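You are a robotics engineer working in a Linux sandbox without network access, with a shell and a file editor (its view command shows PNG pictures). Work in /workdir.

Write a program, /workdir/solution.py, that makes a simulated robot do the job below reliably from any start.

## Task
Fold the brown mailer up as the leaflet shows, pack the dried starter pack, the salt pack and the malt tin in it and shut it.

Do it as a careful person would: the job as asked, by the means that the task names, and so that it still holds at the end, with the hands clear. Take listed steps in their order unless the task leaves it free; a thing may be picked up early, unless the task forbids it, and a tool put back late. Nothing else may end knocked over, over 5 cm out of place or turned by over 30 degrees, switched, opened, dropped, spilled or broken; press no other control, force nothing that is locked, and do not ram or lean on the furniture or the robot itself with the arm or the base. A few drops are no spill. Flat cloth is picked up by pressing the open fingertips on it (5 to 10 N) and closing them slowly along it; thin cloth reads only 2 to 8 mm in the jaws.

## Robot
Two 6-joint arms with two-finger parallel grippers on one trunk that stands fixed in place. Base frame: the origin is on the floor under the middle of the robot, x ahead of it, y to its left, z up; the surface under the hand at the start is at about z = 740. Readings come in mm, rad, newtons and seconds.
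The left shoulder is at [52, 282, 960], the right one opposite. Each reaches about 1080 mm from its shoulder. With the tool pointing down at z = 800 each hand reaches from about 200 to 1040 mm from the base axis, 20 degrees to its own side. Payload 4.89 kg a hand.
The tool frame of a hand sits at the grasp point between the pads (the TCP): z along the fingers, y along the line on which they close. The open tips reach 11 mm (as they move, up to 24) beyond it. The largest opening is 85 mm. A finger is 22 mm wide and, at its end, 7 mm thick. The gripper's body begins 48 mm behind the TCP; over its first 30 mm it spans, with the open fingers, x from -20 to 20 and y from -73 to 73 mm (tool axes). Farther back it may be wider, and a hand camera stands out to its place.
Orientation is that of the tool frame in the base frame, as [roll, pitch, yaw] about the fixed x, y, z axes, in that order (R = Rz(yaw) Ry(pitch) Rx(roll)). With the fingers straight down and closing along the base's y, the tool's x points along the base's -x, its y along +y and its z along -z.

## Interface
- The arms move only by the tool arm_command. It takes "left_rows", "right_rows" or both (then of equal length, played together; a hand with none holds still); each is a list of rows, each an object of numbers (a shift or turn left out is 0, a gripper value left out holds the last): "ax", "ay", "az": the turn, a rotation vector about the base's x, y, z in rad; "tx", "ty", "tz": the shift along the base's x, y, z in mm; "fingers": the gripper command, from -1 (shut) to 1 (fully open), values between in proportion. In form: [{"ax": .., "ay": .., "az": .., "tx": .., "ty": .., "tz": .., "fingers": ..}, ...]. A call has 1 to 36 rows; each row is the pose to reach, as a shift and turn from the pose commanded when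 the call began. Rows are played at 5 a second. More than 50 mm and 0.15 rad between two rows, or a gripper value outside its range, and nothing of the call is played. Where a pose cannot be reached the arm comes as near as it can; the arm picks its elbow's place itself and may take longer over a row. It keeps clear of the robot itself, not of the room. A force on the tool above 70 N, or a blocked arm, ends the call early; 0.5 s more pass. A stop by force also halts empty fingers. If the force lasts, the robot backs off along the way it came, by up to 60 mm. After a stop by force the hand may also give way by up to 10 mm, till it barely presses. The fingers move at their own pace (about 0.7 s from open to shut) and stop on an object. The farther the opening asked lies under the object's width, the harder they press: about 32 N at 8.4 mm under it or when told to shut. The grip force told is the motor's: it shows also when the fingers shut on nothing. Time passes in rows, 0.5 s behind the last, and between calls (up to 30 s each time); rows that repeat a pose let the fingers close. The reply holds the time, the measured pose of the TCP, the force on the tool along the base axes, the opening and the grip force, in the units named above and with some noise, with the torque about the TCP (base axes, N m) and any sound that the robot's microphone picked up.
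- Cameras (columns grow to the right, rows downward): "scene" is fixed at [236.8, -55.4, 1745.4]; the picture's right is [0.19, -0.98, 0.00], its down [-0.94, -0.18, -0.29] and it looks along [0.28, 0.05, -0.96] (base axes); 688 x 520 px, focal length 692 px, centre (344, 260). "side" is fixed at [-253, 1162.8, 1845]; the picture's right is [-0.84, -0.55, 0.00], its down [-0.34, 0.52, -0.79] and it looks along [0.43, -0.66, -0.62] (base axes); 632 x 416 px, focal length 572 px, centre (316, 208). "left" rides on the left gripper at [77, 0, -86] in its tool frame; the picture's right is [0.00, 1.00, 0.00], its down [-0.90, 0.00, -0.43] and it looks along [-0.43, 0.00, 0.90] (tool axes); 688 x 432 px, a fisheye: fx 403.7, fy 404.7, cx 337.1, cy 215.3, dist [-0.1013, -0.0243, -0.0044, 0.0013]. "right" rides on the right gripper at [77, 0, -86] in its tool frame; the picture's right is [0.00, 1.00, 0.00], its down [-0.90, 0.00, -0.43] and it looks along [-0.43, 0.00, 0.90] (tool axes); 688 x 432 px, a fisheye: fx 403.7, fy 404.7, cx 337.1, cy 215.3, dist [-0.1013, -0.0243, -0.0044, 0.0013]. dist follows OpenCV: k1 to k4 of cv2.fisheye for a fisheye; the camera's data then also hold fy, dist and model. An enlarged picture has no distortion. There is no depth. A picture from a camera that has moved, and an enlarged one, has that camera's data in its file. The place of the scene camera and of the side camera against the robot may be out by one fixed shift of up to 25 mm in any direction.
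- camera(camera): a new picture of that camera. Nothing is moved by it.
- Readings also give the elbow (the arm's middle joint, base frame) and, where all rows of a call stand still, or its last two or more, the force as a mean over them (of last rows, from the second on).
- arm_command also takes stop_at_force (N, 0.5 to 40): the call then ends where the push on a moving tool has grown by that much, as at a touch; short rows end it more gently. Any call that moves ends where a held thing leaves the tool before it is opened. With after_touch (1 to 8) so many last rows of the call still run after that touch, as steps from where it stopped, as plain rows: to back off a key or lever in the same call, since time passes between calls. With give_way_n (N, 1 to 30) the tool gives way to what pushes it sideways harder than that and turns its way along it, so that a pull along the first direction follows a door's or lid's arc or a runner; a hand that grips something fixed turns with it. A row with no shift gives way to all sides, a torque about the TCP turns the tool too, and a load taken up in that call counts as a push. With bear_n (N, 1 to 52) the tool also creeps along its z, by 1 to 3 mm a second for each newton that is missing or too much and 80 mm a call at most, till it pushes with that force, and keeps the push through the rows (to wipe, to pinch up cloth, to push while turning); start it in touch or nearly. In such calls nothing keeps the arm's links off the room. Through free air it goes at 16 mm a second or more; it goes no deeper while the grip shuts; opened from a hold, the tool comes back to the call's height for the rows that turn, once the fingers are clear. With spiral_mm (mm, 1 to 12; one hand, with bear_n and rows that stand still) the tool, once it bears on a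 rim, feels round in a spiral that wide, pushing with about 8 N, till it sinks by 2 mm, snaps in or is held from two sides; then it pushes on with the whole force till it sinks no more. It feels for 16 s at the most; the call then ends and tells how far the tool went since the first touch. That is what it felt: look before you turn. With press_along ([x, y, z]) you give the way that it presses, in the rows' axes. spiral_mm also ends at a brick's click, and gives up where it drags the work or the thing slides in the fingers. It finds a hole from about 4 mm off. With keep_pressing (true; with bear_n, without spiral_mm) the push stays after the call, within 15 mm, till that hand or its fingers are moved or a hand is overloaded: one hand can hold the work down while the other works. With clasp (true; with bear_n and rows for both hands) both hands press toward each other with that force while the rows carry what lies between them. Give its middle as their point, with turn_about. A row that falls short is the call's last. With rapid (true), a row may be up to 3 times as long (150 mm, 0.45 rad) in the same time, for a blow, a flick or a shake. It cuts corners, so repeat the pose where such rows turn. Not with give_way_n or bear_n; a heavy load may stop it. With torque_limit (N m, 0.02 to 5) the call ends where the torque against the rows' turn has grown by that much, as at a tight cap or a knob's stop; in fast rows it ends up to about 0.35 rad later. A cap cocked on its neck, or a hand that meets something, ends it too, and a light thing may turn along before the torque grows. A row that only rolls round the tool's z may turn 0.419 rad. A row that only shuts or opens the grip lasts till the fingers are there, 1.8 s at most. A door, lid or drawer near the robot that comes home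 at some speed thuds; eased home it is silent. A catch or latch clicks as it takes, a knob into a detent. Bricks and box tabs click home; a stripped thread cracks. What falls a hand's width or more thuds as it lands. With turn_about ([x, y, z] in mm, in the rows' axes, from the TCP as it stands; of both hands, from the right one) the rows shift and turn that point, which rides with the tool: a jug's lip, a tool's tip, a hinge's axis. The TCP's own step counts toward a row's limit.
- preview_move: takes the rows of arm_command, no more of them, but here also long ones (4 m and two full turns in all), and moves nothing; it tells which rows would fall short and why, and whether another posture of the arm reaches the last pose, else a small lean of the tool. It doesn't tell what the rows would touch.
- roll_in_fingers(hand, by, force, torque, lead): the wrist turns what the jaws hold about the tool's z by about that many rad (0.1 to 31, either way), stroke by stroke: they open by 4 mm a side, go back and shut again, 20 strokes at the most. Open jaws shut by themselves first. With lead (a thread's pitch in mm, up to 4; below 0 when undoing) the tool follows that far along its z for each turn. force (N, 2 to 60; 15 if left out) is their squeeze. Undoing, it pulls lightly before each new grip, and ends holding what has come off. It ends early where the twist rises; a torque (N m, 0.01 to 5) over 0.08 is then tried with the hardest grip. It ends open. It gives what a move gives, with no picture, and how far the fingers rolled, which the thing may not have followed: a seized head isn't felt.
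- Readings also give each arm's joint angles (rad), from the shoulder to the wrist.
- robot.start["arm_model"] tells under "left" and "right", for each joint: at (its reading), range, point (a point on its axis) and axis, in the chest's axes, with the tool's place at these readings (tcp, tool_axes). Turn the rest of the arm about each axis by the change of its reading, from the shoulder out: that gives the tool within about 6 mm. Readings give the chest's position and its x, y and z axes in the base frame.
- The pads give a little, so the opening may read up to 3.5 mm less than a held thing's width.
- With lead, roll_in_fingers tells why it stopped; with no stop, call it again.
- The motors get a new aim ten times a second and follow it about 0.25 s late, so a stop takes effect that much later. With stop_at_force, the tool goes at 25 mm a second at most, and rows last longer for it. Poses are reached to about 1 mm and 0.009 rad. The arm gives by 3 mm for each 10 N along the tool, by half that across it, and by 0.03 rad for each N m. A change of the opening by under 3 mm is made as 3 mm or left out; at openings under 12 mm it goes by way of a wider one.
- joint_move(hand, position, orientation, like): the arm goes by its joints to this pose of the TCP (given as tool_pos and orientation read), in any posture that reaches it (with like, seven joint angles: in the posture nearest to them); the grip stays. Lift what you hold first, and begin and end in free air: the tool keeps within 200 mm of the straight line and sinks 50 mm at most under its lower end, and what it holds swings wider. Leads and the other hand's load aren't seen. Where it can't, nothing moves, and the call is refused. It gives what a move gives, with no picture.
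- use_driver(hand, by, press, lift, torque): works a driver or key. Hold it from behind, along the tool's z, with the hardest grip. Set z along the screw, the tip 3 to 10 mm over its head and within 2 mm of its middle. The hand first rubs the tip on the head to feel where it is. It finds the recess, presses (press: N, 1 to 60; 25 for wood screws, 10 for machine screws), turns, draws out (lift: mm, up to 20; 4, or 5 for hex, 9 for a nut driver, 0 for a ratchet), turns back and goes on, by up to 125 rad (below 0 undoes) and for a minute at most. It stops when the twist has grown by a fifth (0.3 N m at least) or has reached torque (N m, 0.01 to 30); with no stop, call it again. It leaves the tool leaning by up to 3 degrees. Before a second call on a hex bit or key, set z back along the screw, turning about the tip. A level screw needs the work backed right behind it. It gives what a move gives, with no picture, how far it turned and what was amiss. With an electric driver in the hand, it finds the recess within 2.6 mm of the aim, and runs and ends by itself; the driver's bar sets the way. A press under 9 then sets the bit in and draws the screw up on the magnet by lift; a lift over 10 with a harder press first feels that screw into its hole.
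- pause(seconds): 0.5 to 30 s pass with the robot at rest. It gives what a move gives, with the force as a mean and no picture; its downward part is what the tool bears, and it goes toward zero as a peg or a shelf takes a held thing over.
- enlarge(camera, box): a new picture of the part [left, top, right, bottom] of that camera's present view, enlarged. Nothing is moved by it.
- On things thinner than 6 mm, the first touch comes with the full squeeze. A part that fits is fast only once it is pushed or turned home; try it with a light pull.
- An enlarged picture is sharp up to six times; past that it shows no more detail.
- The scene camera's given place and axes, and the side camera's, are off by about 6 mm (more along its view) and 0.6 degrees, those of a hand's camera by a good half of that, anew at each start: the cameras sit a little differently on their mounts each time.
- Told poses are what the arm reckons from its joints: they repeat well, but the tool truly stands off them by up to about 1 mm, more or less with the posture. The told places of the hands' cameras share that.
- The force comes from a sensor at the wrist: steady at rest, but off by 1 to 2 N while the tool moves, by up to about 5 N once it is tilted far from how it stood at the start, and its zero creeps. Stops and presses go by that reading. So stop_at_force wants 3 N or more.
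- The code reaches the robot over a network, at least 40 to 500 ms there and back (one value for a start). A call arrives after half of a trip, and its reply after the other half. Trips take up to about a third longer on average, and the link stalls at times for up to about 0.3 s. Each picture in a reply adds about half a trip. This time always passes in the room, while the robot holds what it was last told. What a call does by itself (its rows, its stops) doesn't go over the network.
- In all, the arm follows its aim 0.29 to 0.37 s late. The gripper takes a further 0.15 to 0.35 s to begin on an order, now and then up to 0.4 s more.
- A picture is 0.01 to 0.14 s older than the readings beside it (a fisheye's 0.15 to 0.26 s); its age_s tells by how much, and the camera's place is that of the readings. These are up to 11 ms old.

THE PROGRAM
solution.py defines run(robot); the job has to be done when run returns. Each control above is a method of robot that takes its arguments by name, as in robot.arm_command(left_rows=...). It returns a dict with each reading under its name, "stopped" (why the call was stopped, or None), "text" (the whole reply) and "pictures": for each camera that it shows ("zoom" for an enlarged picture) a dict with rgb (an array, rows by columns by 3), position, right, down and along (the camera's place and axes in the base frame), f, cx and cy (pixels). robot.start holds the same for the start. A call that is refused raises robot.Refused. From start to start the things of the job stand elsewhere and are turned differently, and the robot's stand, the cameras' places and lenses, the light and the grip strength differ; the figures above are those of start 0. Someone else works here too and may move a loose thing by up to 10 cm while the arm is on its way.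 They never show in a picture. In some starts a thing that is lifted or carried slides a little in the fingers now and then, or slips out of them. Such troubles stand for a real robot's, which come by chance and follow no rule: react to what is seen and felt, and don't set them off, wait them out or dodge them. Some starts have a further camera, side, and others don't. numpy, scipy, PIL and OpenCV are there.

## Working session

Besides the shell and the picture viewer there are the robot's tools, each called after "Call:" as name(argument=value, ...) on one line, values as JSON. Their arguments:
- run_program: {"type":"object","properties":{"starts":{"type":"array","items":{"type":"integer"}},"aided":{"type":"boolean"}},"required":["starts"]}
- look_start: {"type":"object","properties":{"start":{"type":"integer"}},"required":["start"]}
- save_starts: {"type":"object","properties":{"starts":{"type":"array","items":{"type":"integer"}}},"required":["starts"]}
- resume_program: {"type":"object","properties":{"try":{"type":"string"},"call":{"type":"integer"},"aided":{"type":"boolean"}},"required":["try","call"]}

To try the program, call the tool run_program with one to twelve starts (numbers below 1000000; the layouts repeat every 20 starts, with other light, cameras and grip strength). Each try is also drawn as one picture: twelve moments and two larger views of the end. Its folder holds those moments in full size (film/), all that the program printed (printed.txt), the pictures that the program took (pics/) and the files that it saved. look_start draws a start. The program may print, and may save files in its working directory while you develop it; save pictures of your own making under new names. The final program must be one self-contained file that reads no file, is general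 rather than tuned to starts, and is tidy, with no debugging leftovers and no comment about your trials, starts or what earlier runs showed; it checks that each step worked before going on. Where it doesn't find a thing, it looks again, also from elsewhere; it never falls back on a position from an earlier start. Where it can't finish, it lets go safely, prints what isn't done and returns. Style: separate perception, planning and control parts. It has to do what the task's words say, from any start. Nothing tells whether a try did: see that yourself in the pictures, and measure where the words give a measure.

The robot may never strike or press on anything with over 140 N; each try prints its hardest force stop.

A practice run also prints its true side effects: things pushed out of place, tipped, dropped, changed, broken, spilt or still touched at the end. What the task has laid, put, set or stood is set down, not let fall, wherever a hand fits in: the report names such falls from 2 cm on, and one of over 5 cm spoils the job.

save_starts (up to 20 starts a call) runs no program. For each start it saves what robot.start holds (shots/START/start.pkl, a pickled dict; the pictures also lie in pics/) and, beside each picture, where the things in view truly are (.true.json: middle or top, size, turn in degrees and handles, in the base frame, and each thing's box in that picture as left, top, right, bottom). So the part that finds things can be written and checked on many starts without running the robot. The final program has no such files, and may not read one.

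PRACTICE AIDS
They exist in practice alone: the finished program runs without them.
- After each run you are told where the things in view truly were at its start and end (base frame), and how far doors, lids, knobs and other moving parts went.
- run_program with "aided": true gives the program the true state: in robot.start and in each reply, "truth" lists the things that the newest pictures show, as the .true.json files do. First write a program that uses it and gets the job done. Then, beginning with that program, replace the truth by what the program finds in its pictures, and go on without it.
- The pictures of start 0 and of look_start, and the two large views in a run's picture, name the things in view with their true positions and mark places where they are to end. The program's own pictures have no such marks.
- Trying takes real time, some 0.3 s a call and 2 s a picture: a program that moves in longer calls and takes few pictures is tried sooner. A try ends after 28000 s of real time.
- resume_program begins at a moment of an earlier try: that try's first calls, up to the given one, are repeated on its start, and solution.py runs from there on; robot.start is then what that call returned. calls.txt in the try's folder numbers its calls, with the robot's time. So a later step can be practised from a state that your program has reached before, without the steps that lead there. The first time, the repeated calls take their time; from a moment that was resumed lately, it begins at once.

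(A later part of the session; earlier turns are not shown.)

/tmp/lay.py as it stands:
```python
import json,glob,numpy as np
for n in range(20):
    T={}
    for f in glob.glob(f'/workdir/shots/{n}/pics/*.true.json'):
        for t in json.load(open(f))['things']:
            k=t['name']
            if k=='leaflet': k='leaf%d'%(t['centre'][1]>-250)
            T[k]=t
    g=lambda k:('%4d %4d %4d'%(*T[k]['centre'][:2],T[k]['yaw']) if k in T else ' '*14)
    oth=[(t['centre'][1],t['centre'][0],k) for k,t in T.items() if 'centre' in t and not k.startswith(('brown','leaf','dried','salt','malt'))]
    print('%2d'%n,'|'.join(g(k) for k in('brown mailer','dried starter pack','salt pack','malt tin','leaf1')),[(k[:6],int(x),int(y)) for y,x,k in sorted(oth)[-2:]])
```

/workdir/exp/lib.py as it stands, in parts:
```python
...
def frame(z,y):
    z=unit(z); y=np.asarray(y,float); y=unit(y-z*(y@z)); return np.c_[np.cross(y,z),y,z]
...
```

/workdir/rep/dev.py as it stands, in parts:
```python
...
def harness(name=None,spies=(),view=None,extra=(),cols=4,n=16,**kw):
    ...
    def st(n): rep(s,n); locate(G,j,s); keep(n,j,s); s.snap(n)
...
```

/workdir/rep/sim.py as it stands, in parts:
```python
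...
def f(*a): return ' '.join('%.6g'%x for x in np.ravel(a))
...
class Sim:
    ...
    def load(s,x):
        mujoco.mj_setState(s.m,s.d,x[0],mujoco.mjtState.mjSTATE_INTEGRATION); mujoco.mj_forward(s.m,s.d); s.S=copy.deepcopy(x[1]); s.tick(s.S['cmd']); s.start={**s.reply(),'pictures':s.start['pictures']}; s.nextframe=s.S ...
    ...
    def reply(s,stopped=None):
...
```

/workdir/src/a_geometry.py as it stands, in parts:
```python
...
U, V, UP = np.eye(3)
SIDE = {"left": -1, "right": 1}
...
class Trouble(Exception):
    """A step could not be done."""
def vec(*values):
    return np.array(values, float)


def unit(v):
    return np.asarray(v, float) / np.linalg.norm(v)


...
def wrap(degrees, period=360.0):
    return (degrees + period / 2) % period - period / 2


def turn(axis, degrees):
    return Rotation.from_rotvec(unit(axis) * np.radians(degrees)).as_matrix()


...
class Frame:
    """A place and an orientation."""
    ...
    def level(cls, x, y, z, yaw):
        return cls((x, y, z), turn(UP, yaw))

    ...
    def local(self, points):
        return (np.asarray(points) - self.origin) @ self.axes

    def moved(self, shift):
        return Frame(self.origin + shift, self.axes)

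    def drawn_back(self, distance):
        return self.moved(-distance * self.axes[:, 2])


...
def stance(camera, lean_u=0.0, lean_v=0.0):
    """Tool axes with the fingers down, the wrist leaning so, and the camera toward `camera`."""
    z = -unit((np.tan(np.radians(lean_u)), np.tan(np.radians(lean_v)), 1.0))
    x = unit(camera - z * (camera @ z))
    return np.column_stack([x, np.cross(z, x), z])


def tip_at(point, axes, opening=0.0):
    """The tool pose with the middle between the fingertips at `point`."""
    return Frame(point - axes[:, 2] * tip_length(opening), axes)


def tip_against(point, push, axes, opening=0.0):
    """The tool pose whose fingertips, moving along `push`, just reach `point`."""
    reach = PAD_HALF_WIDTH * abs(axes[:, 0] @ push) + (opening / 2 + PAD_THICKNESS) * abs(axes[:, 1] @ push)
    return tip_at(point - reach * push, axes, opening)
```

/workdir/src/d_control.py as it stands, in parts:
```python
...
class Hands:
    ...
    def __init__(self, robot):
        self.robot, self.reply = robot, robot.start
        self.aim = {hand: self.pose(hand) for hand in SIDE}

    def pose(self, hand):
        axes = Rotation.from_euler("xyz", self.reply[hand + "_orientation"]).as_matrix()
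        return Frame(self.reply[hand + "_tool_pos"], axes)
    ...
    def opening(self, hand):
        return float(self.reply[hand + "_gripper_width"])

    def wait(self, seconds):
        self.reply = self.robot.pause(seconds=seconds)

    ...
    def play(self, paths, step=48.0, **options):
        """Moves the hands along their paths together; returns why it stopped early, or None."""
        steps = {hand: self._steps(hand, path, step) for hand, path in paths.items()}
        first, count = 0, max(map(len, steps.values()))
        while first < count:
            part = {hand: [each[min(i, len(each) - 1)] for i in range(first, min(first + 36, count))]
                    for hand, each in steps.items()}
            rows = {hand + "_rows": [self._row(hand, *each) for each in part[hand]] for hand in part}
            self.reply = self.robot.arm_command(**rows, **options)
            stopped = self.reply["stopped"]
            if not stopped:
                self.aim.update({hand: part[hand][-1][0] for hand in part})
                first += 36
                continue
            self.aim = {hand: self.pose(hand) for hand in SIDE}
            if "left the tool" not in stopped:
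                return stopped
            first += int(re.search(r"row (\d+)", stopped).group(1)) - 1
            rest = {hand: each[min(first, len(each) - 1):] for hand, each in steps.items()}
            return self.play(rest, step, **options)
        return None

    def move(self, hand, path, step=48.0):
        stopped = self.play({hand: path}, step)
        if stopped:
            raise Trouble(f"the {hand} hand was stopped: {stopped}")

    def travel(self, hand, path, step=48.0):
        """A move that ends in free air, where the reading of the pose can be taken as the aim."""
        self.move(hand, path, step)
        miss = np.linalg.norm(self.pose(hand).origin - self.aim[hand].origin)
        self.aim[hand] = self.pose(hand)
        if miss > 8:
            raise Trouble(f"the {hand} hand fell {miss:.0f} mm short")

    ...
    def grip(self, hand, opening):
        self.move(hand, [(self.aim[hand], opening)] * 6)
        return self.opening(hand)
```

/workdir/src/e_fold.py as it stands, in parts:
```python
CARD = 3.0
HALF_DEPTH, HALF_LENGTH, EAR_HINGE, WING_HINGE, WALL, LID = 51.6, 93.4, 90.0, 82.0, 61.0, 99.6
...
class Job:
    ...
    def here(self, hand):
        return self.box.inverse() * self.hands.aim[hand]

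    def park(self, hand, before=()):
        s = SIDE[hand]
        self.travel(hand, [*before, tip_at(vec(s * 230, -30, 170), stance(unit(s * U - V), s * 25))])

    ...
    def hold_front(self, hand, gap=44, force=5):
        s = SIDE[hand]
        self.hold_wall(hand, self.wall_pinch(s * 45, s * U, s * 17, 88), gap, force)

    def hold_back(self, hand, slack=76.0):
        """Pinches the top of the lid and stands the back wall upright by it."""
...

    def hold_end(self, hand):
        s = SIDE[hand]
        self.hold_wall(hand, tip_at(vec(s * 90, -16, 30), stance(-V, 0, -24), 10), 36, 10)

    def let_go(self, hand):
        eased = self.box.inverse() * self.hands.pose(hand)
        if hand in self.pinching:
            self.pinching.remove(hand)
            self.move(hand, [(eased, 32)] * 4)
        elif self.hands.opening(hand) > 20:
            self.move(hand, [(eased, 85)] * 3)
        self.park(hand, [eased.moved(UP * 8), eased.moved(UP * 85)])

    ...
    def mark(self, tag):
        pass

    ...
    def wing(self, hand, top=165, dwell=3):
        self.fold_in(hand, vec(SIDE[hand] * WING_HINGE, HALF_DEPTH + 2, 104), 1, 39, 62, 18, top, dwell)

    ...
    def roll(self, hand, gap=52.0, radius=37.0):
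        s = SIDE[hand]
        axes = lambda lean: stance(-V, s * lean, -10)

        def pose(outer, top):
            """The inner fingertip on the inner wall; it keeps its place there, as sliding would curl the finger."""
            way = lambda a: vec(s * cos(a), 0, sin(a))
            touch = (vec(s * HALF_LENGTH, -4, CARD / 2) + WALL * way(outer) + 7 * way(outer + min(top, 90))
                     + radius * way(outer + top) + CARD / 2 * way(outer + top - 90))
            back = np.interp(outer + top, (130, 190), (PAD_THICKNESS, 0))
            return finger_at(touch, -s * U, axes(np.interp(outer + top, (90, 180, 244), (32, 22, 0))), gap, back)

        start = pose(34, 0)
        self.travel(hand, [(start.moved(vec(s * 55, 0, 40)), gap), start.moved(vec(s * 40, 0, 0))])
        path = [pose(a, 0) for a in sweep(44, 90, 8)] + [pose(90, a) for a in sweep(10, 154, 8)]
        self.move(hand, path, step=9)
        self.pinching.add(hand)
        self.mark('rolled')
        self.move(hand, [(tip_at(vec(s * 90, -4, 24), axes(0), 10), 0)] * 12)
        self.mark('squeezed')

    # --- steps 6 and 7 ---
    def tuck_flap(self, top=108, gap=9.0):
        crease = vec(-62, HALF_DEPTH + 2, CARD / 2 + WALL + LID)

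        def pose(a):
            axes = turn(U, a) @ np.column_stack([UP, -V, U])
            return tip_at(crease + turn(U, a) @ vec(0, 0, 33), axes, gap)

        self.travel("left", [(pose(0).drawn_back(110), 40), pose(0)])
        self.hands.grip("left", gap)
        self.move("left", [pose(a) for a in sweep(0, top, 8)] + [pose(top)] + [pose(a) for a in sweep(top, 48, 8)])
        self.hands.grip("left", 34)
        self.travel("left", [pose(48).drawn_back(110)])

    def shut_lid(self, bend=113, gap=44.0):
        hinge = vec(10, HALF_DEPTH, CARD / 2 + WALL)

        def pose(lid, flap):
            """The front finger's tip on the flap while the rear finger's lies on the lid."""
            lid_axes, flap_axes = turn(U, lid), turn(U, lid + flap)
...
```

```bash
cd /workdir; cut -c1-200 runs/021_start15/printed.txt; ls runs/021_start15; tail -5 runs/021_start15/calls.txt | cut -c1-200; cat /tmp/t4.py; python3 /tmp/lay.py | cut -c1-200
```

```text
start t289 420 280 -90.8  lfe=88 fw=88 low=44 lbe=87 bw=72 rfe=89 L[-0.5 -0.9  6.6] w2.8
held t307 418 280 -91.0  lid=3 bw=91 L[0.3 0.  8.4] w2.8
  rolled t321 417 282 -91.2  rwt=98 row=90 riw=55 rbe=89 fw=86 L[-1.5 -0.1  8. ] w2.8 R[-2.4  0.3  2.1] w52.4
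  squeezed t324 417 279 -90.7  rwt=89 riw=76 L[ 5.6 -0.7  8.4] w3.1 R[-5.6  1.   6.4] w19.3
    sq [88.9, 88.4, 76.3] 19.3 31.3 [-5.6  1.   6.4] z52.0
    loose [89.8, 69.6, 109.0] 26.3 0.0 [ 0.  -0.9  0.4] z52.9
    again [89.9, 70.6, 109.5] 9.5 32.1 [2.  0.  0.3] z52.8
    11.5 [89.7, 75.3, 103.8] 11.5 0.6 [ 0.4 -1.3  0.2] z53.0
    down [89.7, 79.6, 100.7] 11.5 0.5 [-1.4 -0.7  1.2] z43.4
    15 [89.6, 79.6, 99.6] 14.3 0.0 [-0.3 -0.3 -0.3] z49.2
    10.7 [89.7, 79.8, 100.5] 10.9 0.5 [-1.9 -0.   0. ] z49.1
    > t341.8 heard: click
    down [89.6, 81.3, 98.6] 10.9 0.3 [-2.  -0.9  1.1] z44.0
    15 [89.6, 81.2, 98.1] 14.8 0.0 [-0.3 -1.2 -0.3] z48.2
    tight [89.7, 81.4, 99.0] 9.5 31.9 [-1.7 -0.3  0.1] z48.2
    push [89.7, 81.4, 99.0] 9.5 32.1 [ 1.2 -1.8  8.9] z48.2
    push [89.8, 81.4, 99.0] 9.5 31.7 [ 3.3 -2.7 17.2] z48.1
    push [89.7, 81.5, 98.9] 9.5 32.3 [ 3.1 -3.7 25. ] z48.1
    open [89.6, 81.4, 97.9] 30.5 0.1 [-0.5 -0.7  0.3] z46.6
swap t361 417 280 -90.8  rwt=82 riw=99 fw=88 lid=1 R[-0.3 -0.6  0. ] w9.5
  rolled t374 417 281 -90.7  lwt=99 low=90 liw=52 lfe=90 lbe=90 L[ 1.6 -0.7  1.4] w52.4 R[-2.7 -0.7  0.6] w9.5
  squeezed t377 418 280 -90.9  lwt=70 liw=110 L[-0.1 -1.8  9.9] w9.2 R[0.9 0.6 0.7] w9.5
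    sq [90.2, 69.7, 110.4] 9.2 31.5 [-0.1 -1.8  9.9] z50.5
    11.5 [89.9, 69.6, 109.0] 11.2 0.1 [ 0.   0.  -0.1] z50.5
    down [89.9, 69.5, 109.0] 11.2 0.2 [ 0.2 -0.4  0.9] z42.5
    15 [89.9, 69.6, 108.9] 15.1 0.1 [-0.6  0.2 -0.6] z47.9
    10.7 [89.8, 69.6, 108.6] 11.2 0.0 [-0.5  0.1 -0.7] z47.9
    down [89.8, 69.6, 108.5] 11.2 0.0 [ 0.6 -0.6  0.1] z42.6
    15 [89.8, 69.7, 108.3] 15.1 0.0 [-0.1 -0.7 -0.2] z47.1
    10.0 [89.8, 69.6, 108.3] 10.9 1.4 [ 0.4 -0.5 -0.5] z48.1
    down [89.8, 69.6, 108.3] 10.9 2.2 [-0.6 -0.7  2.5] z43.4
    15 [89.8, 69.7, 108.1] 14.8 0.0 [ 0.2 -0.6  0. ] z47.5
    tight [90.2, 69.5, 110.6] 9.2 31.5 [-1.5 -1.1  0.9] z47.4
    push [90.2, 69.6, 110.4] 9.2 32.2 [-0.  -5.  17.6] z47.2
    push [90.3, 70.3, 109.8] 9.2 32.0 [ 0.4 -5.  22.9] z47.1
    push [90.2, 79.6, 100.8] 9.2 31.5 [ 0.2 -5.8 32.3] z46.3
    > t407.6 heard: click
    open [89.6, 80.5, 98.8] 30.5 0.0 [ 0.4 -0.5 -0.4] z45.5
calls.txt
film
film.png
pics
printed.txt
shot_001.pkl
shot_002.pkl
shot_003.pkl
shot_004.pkl
shot_005.pkl
shot_006.pkl
shot_007.pkl
shot_008.pkl
solution.py
154 403.8 s arm_command
155 405.4 s arm_command
156 407.6 s arm_command
157 409.8 s arm_command
158 410.3 s camera
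from dev import *
harness('rside',mailer=(438,126,-105),items=((510,-119,171),(635,-127,94),(382,-257,127)),leaflet=(849,69,3),view=[((0,-600,30),(90,0,55),dict(fov=16,W=330,Hh=300))])
j.seat=lambda h:0
s.trace=(.5,'right',['right outer wall','right wall top','right inner wall','back wall','right back ear','right front ear'])
import mujoco
T=s.tick
def tick(*a):
    T(*a)
    if abs(s.S['t']*2-round(s.S['t']*2))<.011 and s.angles()['right outer wall']>85:
        C={}
        for i,c in enumerate(s.d.contact):
            f=np.zeros(6); mujoco.mj_contactForce(s.m,s.d,i,f); k=(short(s.gname[c.geom1]),short(s.gname[c.geom2])); C[k]=C.get(k,0)+f[0]
        print('        ',{'%s-%s'%k:round(float(v),1) for k,v in C.items() if v>.5 and 'l'!=k[0][0] and 'l'!=k[1][0]})
s.tick=tick
j.roll('right')
 0  428  206 -155| 306 -229   21| 437 -137  -87| 525 -181  129| 753  144  -88 [('lid di', 490, -310), ('jar se', 395, -300)]
 1  558   76   34| 604 -110  169| 504 -219  -39| 591 -244  177|               [('lid di', 590, -410), ('jar se', 495, -400)]
 2  294  229  -82| 270 -150   84| 517   30  -13| 402  -20  114| 766  174  -91 [('lid di', 490, -260), ('jar se', 395, -250)]
 3  460  281    1| 476  -79   37| 432   39 -177| 509 -169   22| 854  206  -87 [('lid di', 590, -260), ('jar se', 495, -250)]
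 4  382  115  -25| 330 -101    0| 487  -98   31| 594 -118 -118| 797  129  -93 [('lid di', 540, -310), ('jar se', 445, -300)]
 5  415  243  -15| 334  -53   18| 523  -31   23| 300   48  123|               [('lid di', 540, -210)]
 6  461  383  -62| 340   76  114| 504  -16  157| 607  -55 -163|               [('lid di', 590, -210), ('jar se', 495, -200)]
 7  346  205  -56| 537 -163    2| 309 -123  -22| 446 -111  141| 737   30  -96 [('lid di', 490, -310), ('jar se', 395, -300)]
 8  497  162  115| 432 -210  -78| 678 -174 -174| 585 -120   95| 907   69  -94 [('lid di', 640, -310), ('jar se', 545, -300)]
 9  447  167   -5| 365  -16 -142| 590  -28  178| 457 -138 -106| 797  151  -84 [('lid di', 540, -310), ('jar se', 445, -300)]
10  363  209  -85| 502 -206   98| 321 -210  114| 298 -125   75| 724   26  -97 [('lid di', 490, -360)]
11  442  252  -27| 569 -131 -146| 349  -48  -32| 484  -43 -100|               [('lid di', 590, -260), ('jar se', 495, -250)]
12  439  241 -108| 321 -150 -120| 378  -28  -34| 488  -95  145| 803  163  -94 [('lid di', 540, -260), ('jar se', 445, -250)]
13  427  122   11| 274  -76 -179| 440 -134   10| 503  -47  -96|               [('lid di', 490, -260), ('jar se', 395, -250)]
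14  492   61 -103| 350 -181   -8| 361 -266   61| 685 -149   -5| 858   91  -90 [('lid di', 590, -360), ('jar se', 495, -350)]
15  438  126 -105| 510 -119  171| 635 -127   94| 382 -257  127|               [('lid di', 590, -360), ('jar se', 495, -350)]
16  468  216   32| 516 -213  -66| 412    3 -110| 625   36  170| 804   62  -90 [('lid di', 540, -310), ('jar se', 445, -300)]
17  352  225  -91| 280  -66 -133| 403  -46  -62| 516  -57    0| 756  227  -91 [('lid di', 490, -210)]
18  449  197  132| 245 -171  161| 328  -99 -178| 502  -42   90| 744  222  -88 [('lid di', 490, -260), ('jar se', 395, -250)]
19  297  175  -90| 323 -164    4| 487 -151  -68| 515   -9  152| 743   99  -96 [('lid di', 490, -260), ('jar se', 395, -250)]
```

```bash
cd /workdir; python3 - <<'E'
import re
p='src/e_fold.py'; s=open(p).read()
s=s.replace("""        self.mark('rolled')
        self.move(hand, [(tip_at(vec(s * 90, -4, 24), axes(0), 10), 0)] * 12)
        self.mark('squeezed')
""","""        self.mark('rolled')

    def seat(self, hand):
        \"\"\"Squeezes the doubled wall and works it down until its tab clicks into the slot.\"\"\"
        pinch = tip_at(vec(SIDE[hand] * 90, -4, 24), stance(-V, 0, -10), 10)
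        clicks = self.hands.clicks
        for depth in (15, 18, 21):
            self.move(hand, [(pinch, 0)] * 12)
            for _ in range(2):
                if self.hands.opening(hand) > 11.5:
                    self.hands.grip(hand, 26)
                    self.hands.grip(hand, 0)
            self.mark('squeezed')
            self.move(hand, [pinch.moved(-UP * depth)] * 2, step=3)
            self.mark('pushed')
            loose = [(pinch.moved(-UP * 4), 14)] * 6 + [(pinch.moved(-UP * 4), 10.7)] * 6
            self.move(hand, loose + [pinch.moved(-UP * 9)] * 3 + [(pinch.moved(-UP * 4), 26)] * 4)
            self.mark('loose')
            if self.hands.clicks > clicks:
                self.move(hand, [(pinch, 0)] * 6)
                return
        raise Trouble(f"the {hand} tab did not click into its slot")
""")
s=s.replace("""    # --- steps 6 and 7 ---
""","""    # --- packing ---
    def pick(self, item, width, way, lean=12):
        \"\"\"Takes a thing across its width; returns the tool's pose in the thing's frame.\"\"\"
        grasp = tip_at(vec(0, 0, 5), stance(-V, 0, -lean), width)
        item = item * Frame.level(0, 0, 0, way)
        self.hands.travel("right", [(item * grasp.moved(UP * 110), width + 26), item * grasp.moved(UP * 30)])
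        self.hands.move("right", [item * grasp], step=20)
        self.hands.grip("right", width - 6)
        self.hands.travel("right", [item * grasp.moved(UP * 130)], step=30)
        return grasp

    def put(self, grasp, width, u, v):
        down = grasp.moved(vec(u, v, CARD))
        self.travel("right", [down.moved(vec(170, -40, 130)), down.moved(vec(0, -10, 110)), down.moved(UP * 80)], step=35)
        self.move("right", [down.moved(UP * 12)], step=20)
        self.move("right", [down] * 2, step=6)
        self.hands.grip("right", width + 6)
        self.move("right", [down.moved(UP * 30)], step=15)

    def shove(self, first, last, lean=12):
        way, axes = unit(last - first), stance(-V, 0, -lean)
        pose = lambda p: tip_against(p + UP * (CARD + 6), way, axes)
        self.move("right", [(self.here("right"), 0)] * 4 + [pose(first - way * 7).moved(UP * 26), pose(first - way * 7)], step=15)
        self.move("right", [pose(last)] * 2, step=6)
        self.move("right", [pose(last - way * 6), pose(last - way * 6).moved(UP * 30)], step=15)

    def leave_box(self):
        up = self.here("right").moved(vec(0, -10, 70))
        self.travel("right", [up, up.moved(vec(170, -40, 30))])

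    # --- steps 6 and 7 ---
""")
open(p,'w').write(s)
p='src/d_control.py'; s=open(p).read()
s=s.replace("""        self.aim = {hand: self.pose(hand) for hand in SIDE}

    def pose""","""        self.aim = {hand: self.pose(hand) for hand in SIDE}
        self.clicks = 0

    def pose""")
s=s.replace("""            stopped = self.reply["stopped"]
""","""            self.clicks += "click" in self.reply["text"]
            stopped = self.reply["stopped"]
""")
open(p,'w').write(s)
E
cat > /tmp/t5.py <<'E'
from dev import *
harness('rside',mailer=(438,126,-105),items=((510,-119,171),(635,-127,94),(382,-257,127)),leaflet=(849,69,3))
j.let_go('left'); j.hold_back('left'); st('held')
def T(f,*a):
    try: f(*a)
    except Trouble as e: print(e)
j.roll('right'); T(j.seat,'right'); st('rroll')
j.let_go('left'); j.roll('left'); T(j.seat,'left'); st('lroll')
j.let_go('left'); j.let_go('right'); st('walls')
E
time ./r /tmp/t5.py 2>&1 | cut -c1-330; grep -n -i "sound\|heard" runs/021_start15/printed.txt | head -3; python3 -c "
import json;T=json.load(open('/workdir/shots/15/pics/000_scene.true.json'))
for t in (T if isinstance(T,list) else T.get('things',T)): print(str(t)[:330])" | grep -v "wall\|ear'\|wing"
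```

```text
held t=246 [424.1 275.7 741.5] -90.8 0.0 {'fw': 81, 'bw': 87, 'lid': 8, 'lbe': 85, 'lfe': 85, 'low': 46, 'rbe': 85, 'rfe': 84, 'row': 46} F [ 0.3 -0.   5. ] [0. 0. 0.] max 5 
rroll t=269 [423.4 276.1 741.7] -90.8 0.2 {'fw': 86, 'bw': 87, 'lid': 7, 'lbe': 85, 'lfe': 85, 'low': 46, 'rbe': 89, 'rfe': 89, 'row': 90, 'rwt': 85, 'riw': 96} F [0.2 0.7 1.2] [-0.3 -0.7 -0.5] max 31 
lroll t=295 [423.8 275.9 742.3] -90.8 0.2 {'fw': 87, 'bw': 87, 'lid': 6, 'lbe': 90, 'lfe': 89, 'low': 90, 'lwt': 90, 'liw': 91, 'rbe': 89, 'rfe': 89, 'row': 90, 'rwt': 85, 'riw': 96} F [ 0.1  1.3 -0.1] [-0.1 -1.3 -0.4] max 36 
walls t=303 [424.  276.  741.5] -90.7 0.0 {'fw': 87, 'bw': 87, 'lid': 6, 'lbe': 89, 'lfe': 89, 'low': 89, 'lwt': 90, 'liw': 89, 'rbe': 89, 'rfe': 89, 'row': 89, 'rwt': 87, 'riw': 92} F [0. 0. 0.] [-0. -0.  0.] max 1 
12:    > t341.8 heard: click
37:    > t407.6 heard: click
{'name': 'brown mailer', 'centre': [438.0, 126.0, 741.0], 'size': [186.0, 103.0, 3.0], 'yaw': -105.0, 'tilt': 0, 'foot_top_z': [740.0, 743.0], 'box': [187, 272, 319, 361]}
{'name': 'dried starter pack', 'centre': [510.0, -119.0, 748.0], 'size': [70.0, 45.0, 17.0], 'yaw': 171.0, 'tilt': 0, 'foot_top_z': [740.0, 757.0], 'box': [389, 241, 421, 288]}
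{'name': 'brown mailer inside', 'top': [442.0, 125.0, 743.0], 'size': [142.0, 76.0], 'yaw': -105.0}
{'name': 'salt pack', 'centre': [635.0, -127.0, 748.0], 'size': [65.0, 40.0, 17.0], 'yaw': 94.0, 'tilt': 0, 'foot_top_z': [740.0, 757.0], 'box': [383, 178, 426, 207]}
{'name': 'malt tin', 'centre': [382.0, -257.0, 748.0], 'size': [46.0, 46.0, 17.0], 'yaw': 127.0, 'tilt': 0, 'foot_top_z': [740.0, 757.0], 'box': [485, 323, 517, 354]}
{'name': 'lid disc', 'centre': [590.0, -360.0, 750.0], 'size': [54.0, 54.0, 21.0], 'yaw': -90.0, 'tilt': 0, 'foot_top_z': [740.0, 761.0], 'box': [530, 197, 563, 228]}
{'name': 'raisin jar', 'centre': [525.0, -490.0, 799.0], 'size': [80.0, 80.0, 118.0], 'yaw': -90.0, 'tilt': 0, 'foot_top_z': [740.0, 858.0], 'box': [606, 203, 684, 270]}
{'name': 'jar seal', 'centre': [495.0, -350.0, 745.0], 'size': [54.0, 54.0, 10.0], 'yaw': -90.0, 'tilt': 0, 'foot_top_z': [740.0, 749.0], 'box': [532, 251, 566, 283]}
{'name': 'stoneware weight', 'centre': [405.0, -360.0, 752.0], 'size': [42.0, 42.0, 24.0], 'yaw': -90.0, 'tilt': 0, 'foot_top_z': [740.0, 763.0], 'box': [549, 308, 578, 335]}
{'name': 'leaflet', 'centre': [804.0, -490.0, 873.0], 'size': [420.0, 193.0, 265.0], 'yaw': -90.0, 'tilt': 0, 'foot_top_z': [740.0, 1005.0], 'box': [476, 0, 680, 152]}
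{'name': 'bored bung', 'centre': [405.0, -445.0, 749.0], 'size': [26.0, 25.0, 19.0], 'yaw': -90.0, 'tilt': 0, 'foot_top_z': [740.0, 759.0], 'box': [610, 309, 630, 327]}
{'name': 'brown mailer lid', 'centre': [595.0, 83.0, 741.0], 'moves': 'turns', 'axis': [-0.27, -0.96, 0.0], 'pivot': [547.0, 96.0, 741.0], 'now': -0.0, 'shut_open': [90.0, 0.0], 'box': [223, 185, 335, 260]}
{'name': 'brown mailer tuck flap', 'centre': [669.0, 62.0, 741.0], 'handles': [[687.0, 57.0, 741.0]], 'moves': 'turns', 'axis': [-0.27, -0.96, 0.0], 'pivot': [643.0, 70.0, 741.0], 'now': -0.0, 'shut_open': [90.0, 0.0], 'box': [242, 160, 336, 204]}
real	0m8.655s
user	0m8.505s
sys	0m0.156s
```

```bash
cd /workdir; cat > /tmp/t6.py <<'E'
from dev import *
harness('walls',spies=('put','shove'),mailer=(438,126,-105),items=((510,-119,171),(635,-127,94),(382,-257,127)),leaflet=(849,69,3),view=[((-150,-300,620),(0,0,30),dict(fov=30,W=340,Hh=260))])
s.report_fol=True
def item(n):
    t=[t for t in s.reply()['truth'] if t['name']==n][0]
    yaw=-90 if 'tin' in n else -90+wrap(t['yaw']+90+90,180)
    return Frame.level(*t['centre'][:2],740,yaw)
def show():
    print([(t['name'][:5],j.box.local(t['centre']),round(wrap(t['yaw']-j.box.yaw,180))) for t in s.reply()['truth'][1:4]])
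g=j.pick(item('malt tin'),46,0); j.put(g,46,22,-4); j.shove(vec(-1,-4,0),vec(29,-4,0)); j.leave_box(); show()
g=j.pick(item('dried starter pack'),45,0); j.put(g,45,-22,2); j.shove(vec(.5,2,0),vec(-30,2,0)); j.leave_box(); show()
g=j.pick(item('salt pack'),40,0); j.put(g,40,0,2); j.leave_box(); show(); j.park('right'); st('packed')
E
time ./r /tmp/t6.py 2>&1 | cut -c1-430
```

```text
  put t=320 [424.  276.  741.5] -90.7 0.0 {'fw': 87, 'bw': 87, 'lid': 6, 'lbe': 89, 'lfe': 89, 'low': 89, 'lwt': 90, 'liw': 90, 'rbe': 89, 'rfe': 89, 'row': 89, 'rwt': 87, 'riw': 92} F [0. 0. 0.] [-0.  0.  0.] max 0 
  shove t=326 [424.  275.9 741.5] -90.7 0.0 {'fw': 87, 'bw': 87, 'lid': 6, 'lbe': 89, 'lfe': 89, 'low': 89, 'lwt': 90, 'liw': 90, 'rbe': 89, 'rfe': 89, 'row': 89, 'rwt': 87, 'riw': 92} F [0. 0. 0.] [-0.  0.  0.] max 2 {('right fol', 'malt tin'): 322.0}
[('dried', array([393.9,  90.9,   8.5]), 82), ('salt ', array([400.4, 216. ,   8.5]), 5), ('malt ', array([59.6, -1.8, 11.5]), 39)]
  put t=344 [424.  275.9 741.5] -90.7 0.0 {'fw': 87, 'bw': 87, 'lid': 6, 'lbe': 89, 'lfe': 89, 'low': 89, 'lwt': 90, 'liw': 90, 'rbe': 89, 'rfe': 89, 'row': 89, 'rwt': 87, 'riw': 92} F [0. 0. 0.] [-0.  0.  0.] max 0 
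  shove t=350 [423.9 276.8 741.5] -90.8 0.0 {'fw': 87, 'bw': 87, 'lid': 6, 'lbe': 89, 'lfe': 89, 'low': 89, 'lwt': 89, 'liw': 90, 'rbe': 89, 'rfe': 89, 'row': 89, 'rwt': 87, 'riw': 92} F [0. 0. 0.] [-0.  0.  0.] max 1 {('right fol', 'dried starter pack'): 346.3}
[('dried', array([-59.9,   4.8,  11.5]), 85), ('salt ', array([400.4, 216. ,   8.5]), 5), ('malt ', array([58.8, -2. , 11.5]), 39)]
  put t=370 [424.  276.8 741.5] -90.8 0.0 {'fw': 87, 'bw': 87, 'lid': 6, 'lbe': 89, 'lfe': 89, 'low': 89, 'lwt': 89, 'liw': 90, 'rbe': 89, 'rfe': 89, 'row': 89, 'rwt': 87, 'riw': 92} F [-0.  0.  0.] [-0.  0.  0.] max 1 {('right fol', 'dried starter pack'): 367.5, ('right fol', 'malt tin'): 367.5}
[('dried', array([-60. ,   4.8,  11.5]), 85), ('salt ', array([ 0. ,  2.2, 11.5]), -90), ('malt ', array([60.8, -1.9, 11.5]), 39)]
packed t=374 [424.  276.8 741.5] -90.8 0.0 {'fw': 87, 'bw': 87, 'lid': 6, 'lbe': 89, 'lfe': 89, 'low': 89, 'lwt': 89, 'liw': 90, 'rbe': 89, 'rfe': 89, 'row': 89, 'rwt': 87, 'riw': 92} F [-0.  0.  0.] [-0. -0.  0.] max 0 
real	0m6.696s
user	0m6.813s
sys	0m0.081s
```

View /workdir/view/a.png

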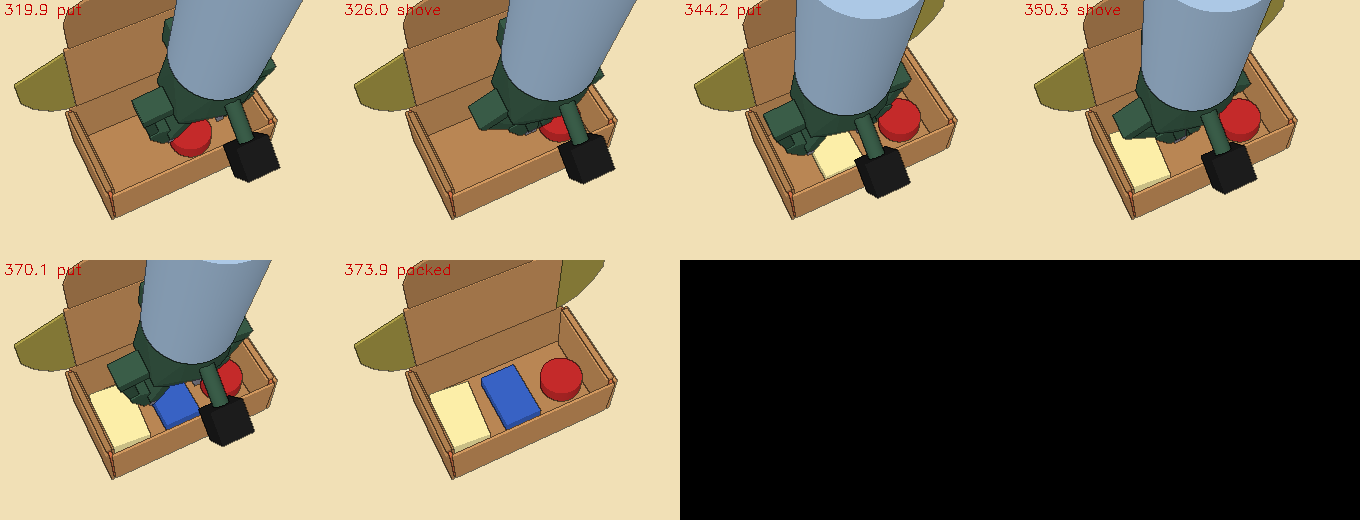

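```bash
cd /workdir; python3 - <<'E'
p='src/e_fold.py'; s=open(p).read()
a=s.index("    # --- packing ---"); b=s.index("    # --- steps 6 and 7 ---")
s=s[:a]+'''    # --- packing ---
    def pick(self, item, width, grasp):
        """Takes a thing across its width, with the tool at `grasp` in the thing's frame."""
        self.hands.travel("right", [(item * grasp.moved(UP * 110), width + 26), item * grasp.moved(UP * 30)])
        self.hands.move("right", [item * grasp], step=20)
        self.hands.grip("right", width - 6)
        self.hands.travel("right", [item * grasp.moved(UP * 45)], step=30)

    def put(self, grasp, width, u, v, gap):
        down = grasp.moved(vec(u, v, CARD + gap))
        self.travel("right", [grasp.moved(vec(215, -15, 45)), grasp.moved(vec(170, -15, 85)), down.moved(vec(0, -5, 80)), down.moved(UP * 30)], step=35)
        self.move("right", [down.moved(UP * 8)], step=15)
        self.move("right", [down] * 2, step=5)
        self.hands.grip("right", width + 5)
        self.move("right", [down.moved(UP * 26)], step=15)

    def shove(self, first, last, axes):
        way = unit(last - first)
        pose = lambda p: tip_against(p + UP * 14, way, axes)
        self.move("right", [(self.here("right"), 0)] * 4 + [pose(first - way * 8).moved(UP * 22), pose(first - way * 8)], step=15)
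        self.move("right", [pose(last)] * 2, step=6)
        self.move("right", [pose(last - way * 6), pose(last - way * 6).moved(UP * 24)], step=15)

    def leave_box(self):
        up = self.here("right").moved(vec(0, -8, 60))
        self.travel("right", [up, up.moved(vec(190, -30, 10))])

    def pack(self, item, width, lean, off, depth, u, v, push, gap=0.0):
        axes = stance(-V, 0, -lean)
        grasp = tip_at(vec(0, off, 17 - depth), axes, width)
        self.pick(item, width, grasp)
        self.put(grasp, width, u, v, gap)
        if push:
            face = vec(u - np.sign(push) * width / 2, v + off, 0)
            self.shove(face, face + U * push, axes)
        self.leave_box()

'''+s[b:]
open(p,'w').write(s)
E
cat > /tmp/t6.py <<'E'
from dev import *
harness('walls',spies=('put',),mailer=(438,126,-105),items=((510,-119,171),(635,-127,94),(382,-257,127)),leaflet=(849,69,3),view=[((-150,-300,620),(0,0,30),dict(fov=30,W=340,Hh=260))])
s.report_fol=True
def item(n):
    t=[t for t in s.reply()['truth'] if t['name']==n][0]
    yaw=-90 if 'tin' in n else -90+wrap(t['yaw']+90+90,180)
    return Frame.level(*t['centre'][:2],740,yaw)
def show():
    print([(t['name'][:5],j.box.local(t['centre']),round(wrap(t['yaw']-j.box.yaw,180))) for t in s.reply()['truth'][1:4]])
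j.pack(item('malt tin'),46,20,0,10,22,21,32); j.pack(item('dried starter pack'),45,10,0,10,-22,3,-29); j.pack(item('salt pack'),40,6,-11,8,5,1,0,2); show(); j.park('right'); st('packed')
E
time ./r /tmp/t6.py 2>&1 | sed 's/{.fw[^}]*}//' | cut -c1-300
cat > /tmp/t7.py <<'E'
from dev import *
harness('packed',spies=('tuck_flap','wing','shut_lid'),mailer=(438,126,-105),items=((510,-119,171),(635,-127,94),(382,-257,127)),leaflet=(849,69,3),view=[((-450,-550,380),(0,20,100),dict(fov=40,W=340,Hh=280))])
s.film=2.5
j.hold_end('right'); j.tuck_flap(); st('flap'); j.wing('left'); j.park('left'); st('lwing')
j.hold_end('left'); j.let_go('right'); j.wing('right'); j.park('right'); st('wings')
E
time ./r /tmp/t7.py 2>&1 | sed "s/'[lr][bfowi][ewt]': [0-9]*,\? \?//g" | cut -c1-400
```

```text
  put t=320 [424.  276.  741.5] -90.7 0.0  F [-0.  0.  0.] [0. 0. 0.] max 0 
  put t=343 [424.1 275.7 741.5] -90.7 0.0  F [ 0. -0.  0.] [ 0. -0.  0.] max 4 {('right fol', 'malt tin'): 322.2}
  put t=369 [424.1 275.7 741.5] -90.7 0.0  F [-0. -0.  0.] [-0. -0.  0.] max 2 {('right fol', 'dried starter pack'): 345.9}
[('dried', array([-54.7,   6.4,  11.5]), 78), ('salt ', array([ 5. ,  1.1, 11.5]), 90), ('malt ', array([56.8, 25. , 11.5]), 48)]
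packed t=373 [424.1 275.7 741.5] -90.7 0.0  F [-0.  0.  0.] [-0. -0.  0.] max 0 
  tuck_flap t=394 [425.2 276.3 741.5] -90.7 0.0 {'fw': 87, 'bw': 87, 'lid': 6, 'tf': 50, } F [-0.  0.  0.] [0.1 0.1 0.1] max 9 {('left spr', 'left lid wing'): 388.0, ('right spr', 'front wall'): 393.5}
flap t=394 [425.2 276.3 741.5] -90.7 0.0 {'fw': 87, 'bw': 87, 'lid': 6, 'tf': 50, } F [-0.  0.  0.] [0.1 0.1 0.1] max 0 
  wing t=405 [425.5 276.3 741.5] -90.7 0.0 {'fw': 86, 'bw': 86, 'lid': 6, 'tf': 50, 'llw': 84, } F [ 0. -0.  0.] [ 0.1  0.2 -0.1] max 7 {('right spr', 'front wall'): 394.0}
lwing t=407 [425.7 276.3 741.5] -90.8 0.0 {'fw': 86, 'bw': 86, 'lid': 6, 'tf': 50, 'llw': 84, } F [0. 0. 0.] [ 0.1  0.3 -0.2] max 0 {('right spr', 'front wall'): 405.6}
  wing t=428 [426.4 275.6 741.5] -90.7 0.0 {'fw': 86, 'bw': 86, 'lid': 6, 'tf': 50, 'llw': 84, 'rlw': 84, } F [ 0.1 -0.3  0.3] [0. 0. 0.] max 9 {('right spr', 'front wall'): 407.4, ('left', 'IK', (np.int64(-30), np.int64(-30), np.int64(150), np.int64(180), np.int64(90), np.int64(-30))): 408.6, ('left', 'IK', (np.int64(-30), np.int64(0), np.int64(150), np.int64(180), np.int64(90), np.int64(-30))): 
wings t=430 [426.5 275.8 741.5] -90.7 0.0 {'fw': 86, 'bw': 86, 'lid': 6, 'tf': 50, 'llw': 84, 'rlw': 84, } F [ 0.2  0.  -0.1] [ 0. -0.  0.] max 0 
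real	0m5.952s
user	0m6.025s
sys	0m0.069s

real	0m13.534s
user	0m13.638s
sys	0m0.085s
```

View /workdir/view/a.png

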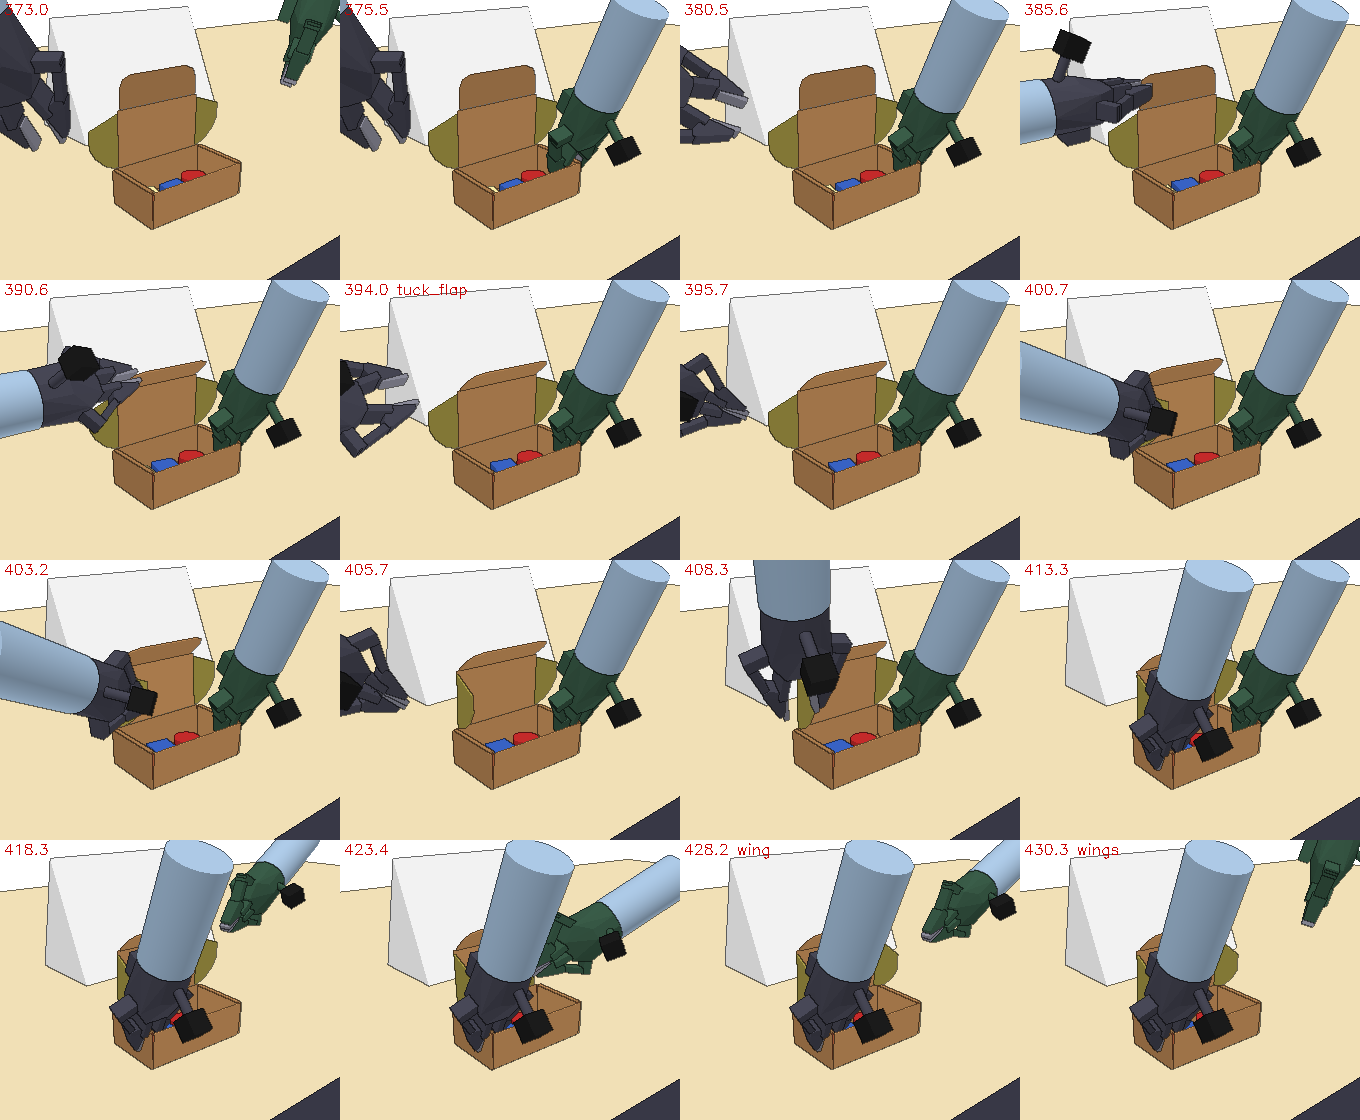

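```bash
cd /workdir; python3 - <<'E'
p='src/e_fold.py'; s=open(p).read()
a=s.index("    def hold_end("); b=s.index("    def let_go(")
s=s[:a]+'''    def back_stop(self):
        """Sets the left fingertips behind the box, so that it can't slide away from the other hand."""
        stop = tip_against(vec(0, HALF_DEPTH + CARD / 2 + 1, 26), -V, turn(UP, -38) @ stance(U, -52))
        self.travel("left", [(stop.drawn_back(150).moved(vec(-60, 0, 30)), 0), stop.drawn_back(60), stop.moved(V * 6)])
        self.move("left", [stop])

'''+s[b:]
open(p,'w').write(s)
E
cat > /tmp/t7.py <<'E'
from dev import *
harness('packed',spies=('tuck_flap','wing','shut_lid'),mailer=(438,126,-105),items=((510,-119,171),(635,-127,94),(382,-257,127)),leaflet=(849,69,3),view=[((-450,-550,380),(0,20,100),dict(fov=40,W=340,Hh=280))])
j.hold_front('right'); j.tuck_flap(); st('flap'); j.wing('left'); j.park('left'); st('lwing')
j.let_go('right'); j.hold_front('left');  j.wing('right'); j.park('right'); j.let_go('left'); st('wings')
E
./r /tmp/t7.py 2>&1 | sed "s/'[lr][bfowi][ewt]': [0-9]*,\? \?//g;s/np.int64//g" | cut -c1-300
cat > /tmp/t8.py <<'E'
from dev import *
harness('wings',spies=('back_stop','shut_lid'),mailer=(438,126,-105),items=((510,-119,171),(635,-127,94),(382,-257,127)),leaflet=(849,69,3),view=[((700,-60,120),(0,0,110),dict(fov=26,W=300,Hh=280))])
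j.back_stop(); s.film=.6; s.trace=(.6,'right',['back wall','lid','tuck flap','front wall','left lid wing','right lid wing'])
j.shut_lid(); s.trace=None; s.film=None; j.hands.wait(10); j.let_go('right'); st('shut')
E
./r /tmp/t8.py 2>&1 | sed "s/'[lr][bfowi][ewt]': [0-9]*,\? \?//g;s/np.int64//g" | cut -c1-300
```

```text
  tuck_flap t=394 [424.2 275.8 741.5] -90.8 0.0 {'fw': 88, 'bw': 87, 'lid': 6, 'tf': 51, } F [-0.  0.  0.] [ 0.2 -0.   0.6] max 10 {('left spr', 'left lid wing'): 388.0}
flap t=394 [424.2 275.8 741.5] -90.8 0.0 {'fw': 88, 'bw': 87, 'lid': 6, 'tf': 51, } F [-0.  0.  0.] [ 0.2 -0.   0.6] max 0 
  wing t=405 [424.3 274.8 741.5] -90.9 0.1 {'fw': 88, 'bw': 86, 'lid': 6, 'tf': 51, 'llw': 84, } F [ 0. -0.  0.] [ 0.3 -0.4 -0.3] max 8 
lwing t=407 [424.3 274.8 741.5] -90.9 0.0 {'fw': 88, 'bw': 86, 'lid': 6, 'tf': 51, 'llw': 84, } F [0. 0. 0.] [ 0.3 -0.3 -0.4] max 1 
  wing t=428 [424.8 276.2 741.5] -90.6 0.0 {'fw': 88, 'bw': 86, 'lid': 11, 'tf': 51, 'llw': 84, 'rlw': 85, } F [0.5 0.6 1. ] [0. 0. 0.] max 8 {('left drv', 'left lid wing'): 413.2, ('left palm', 'tuck flap'): 420.4}
wings t=434 [424.9 276.2 741.5] -90.7 0.0 {'fw': 88, 'bw': 87, 'lid': 11, 'tf': 51, 'llw': 84, 'rlw': 85, } F [0. 0. 0.] [0. 0. 0.] max 4 {('left drv', 'left lid wing'): 430.7, ('left drv', 'tuck flap'): 432.3, ('left cpl', 'tuck flap'): 432.5}
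  back_stop t=440 [422.4 276.1 741.5] -90.4 0.0 {'fw': 88, 'bw': 87, 'lid': 11, 'tf': 51, 'llw': 84, 'rlw': 85, } F [0.9 0.1 0.3] [0. 0. 0.] max 1 
   439.7 [87, 11, 51, 88, 84, 85] F [0. 0. 0.] tilt 0.0
   440.3 [87, 11, 51, 88, 84, 85] F [0. 0. 0.] tilt 0.0
   440.9 [87, 11, 51, 87, 84, 85] F [-0.  0.  0.] tilt 0.0
   441.5 [87, 11, 51, 87, 84, 85] F [-0.  0.  0.] tilt 0.0
   442.1 [87, 11, 51, 87, 84, 85] F [-0.  0.  0.] tilt 0.0
   442.7 [87, 11, 51, 87, 84, 85] F [-0. -0.  0.] tilt 0.0
   443.3 [87, 11, 51, 87, 84, 85] F [0. 0. 0.] tilt 0.0
   443.9 [87, 23, 92, 87, 84, 85] F [ 0.4 -1.8  4.8] tilt 0.0
   444.5 [88, 30, 106, 88, 83, 86] F [ 0.2 11.9 34. ] tilt 0.1
   445.1 [87, 56, 109, 87, 88, 88] F [ 0.2 -3.3  6.9] tilt 0.1
   445.7 [87, 64, 109, 87, 88, 88] F [ 0.2 -1.2  2.9] tilt 0.0
   446.3 [88, 67, 109, 87, 88, 88] F [ 0.2 -1.3  1.9] tilt 0.0
   446.9 [90, 65, 109, 87, 88, 88] F [ 0.1 -0.3  1.6] tilt 0.0
   447.5 [91, 70, 102, 87, 88, 88] F [0.  2.2 2.9] tilt 0.0
   448.1 [91, 75, 99, 87, 88, 88] F [ 0.2  0.3 47.9] tilt 1.9
   448.7 [91, 76, 99, 86, 88, 88] F [ 0.2 -0.7 51.1] tilt 2.3
   449.3 [91, 77, 98, 86, 89, 88] F [ 0.1 -2.3 70.2] tilt 3.4
   449.9 [91, 77, 98, 86, 88, 88] F [-0.  -0.9 21.9] tilt 3.5
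Traceback (most recent call last):
  File "/tmp/t8.py", line 4, in <module>
    j.shut_lid(); s.trace=None; s.film=None; j.hands.wait(10); j.let_go('right'); st('shut')
    ~~~~~~~~~~^^
  File "/workdir/rep/dev.py", line 29, in g
    r=f(*a,**k); rep(s,'  '+name); s.snap(name); return r
  File "e_fold", line 333, in shut_lid
  File "d_control", line 97, in press
  File "d_control", line 75, in move
Trouble: the right hand was stopped: force
```

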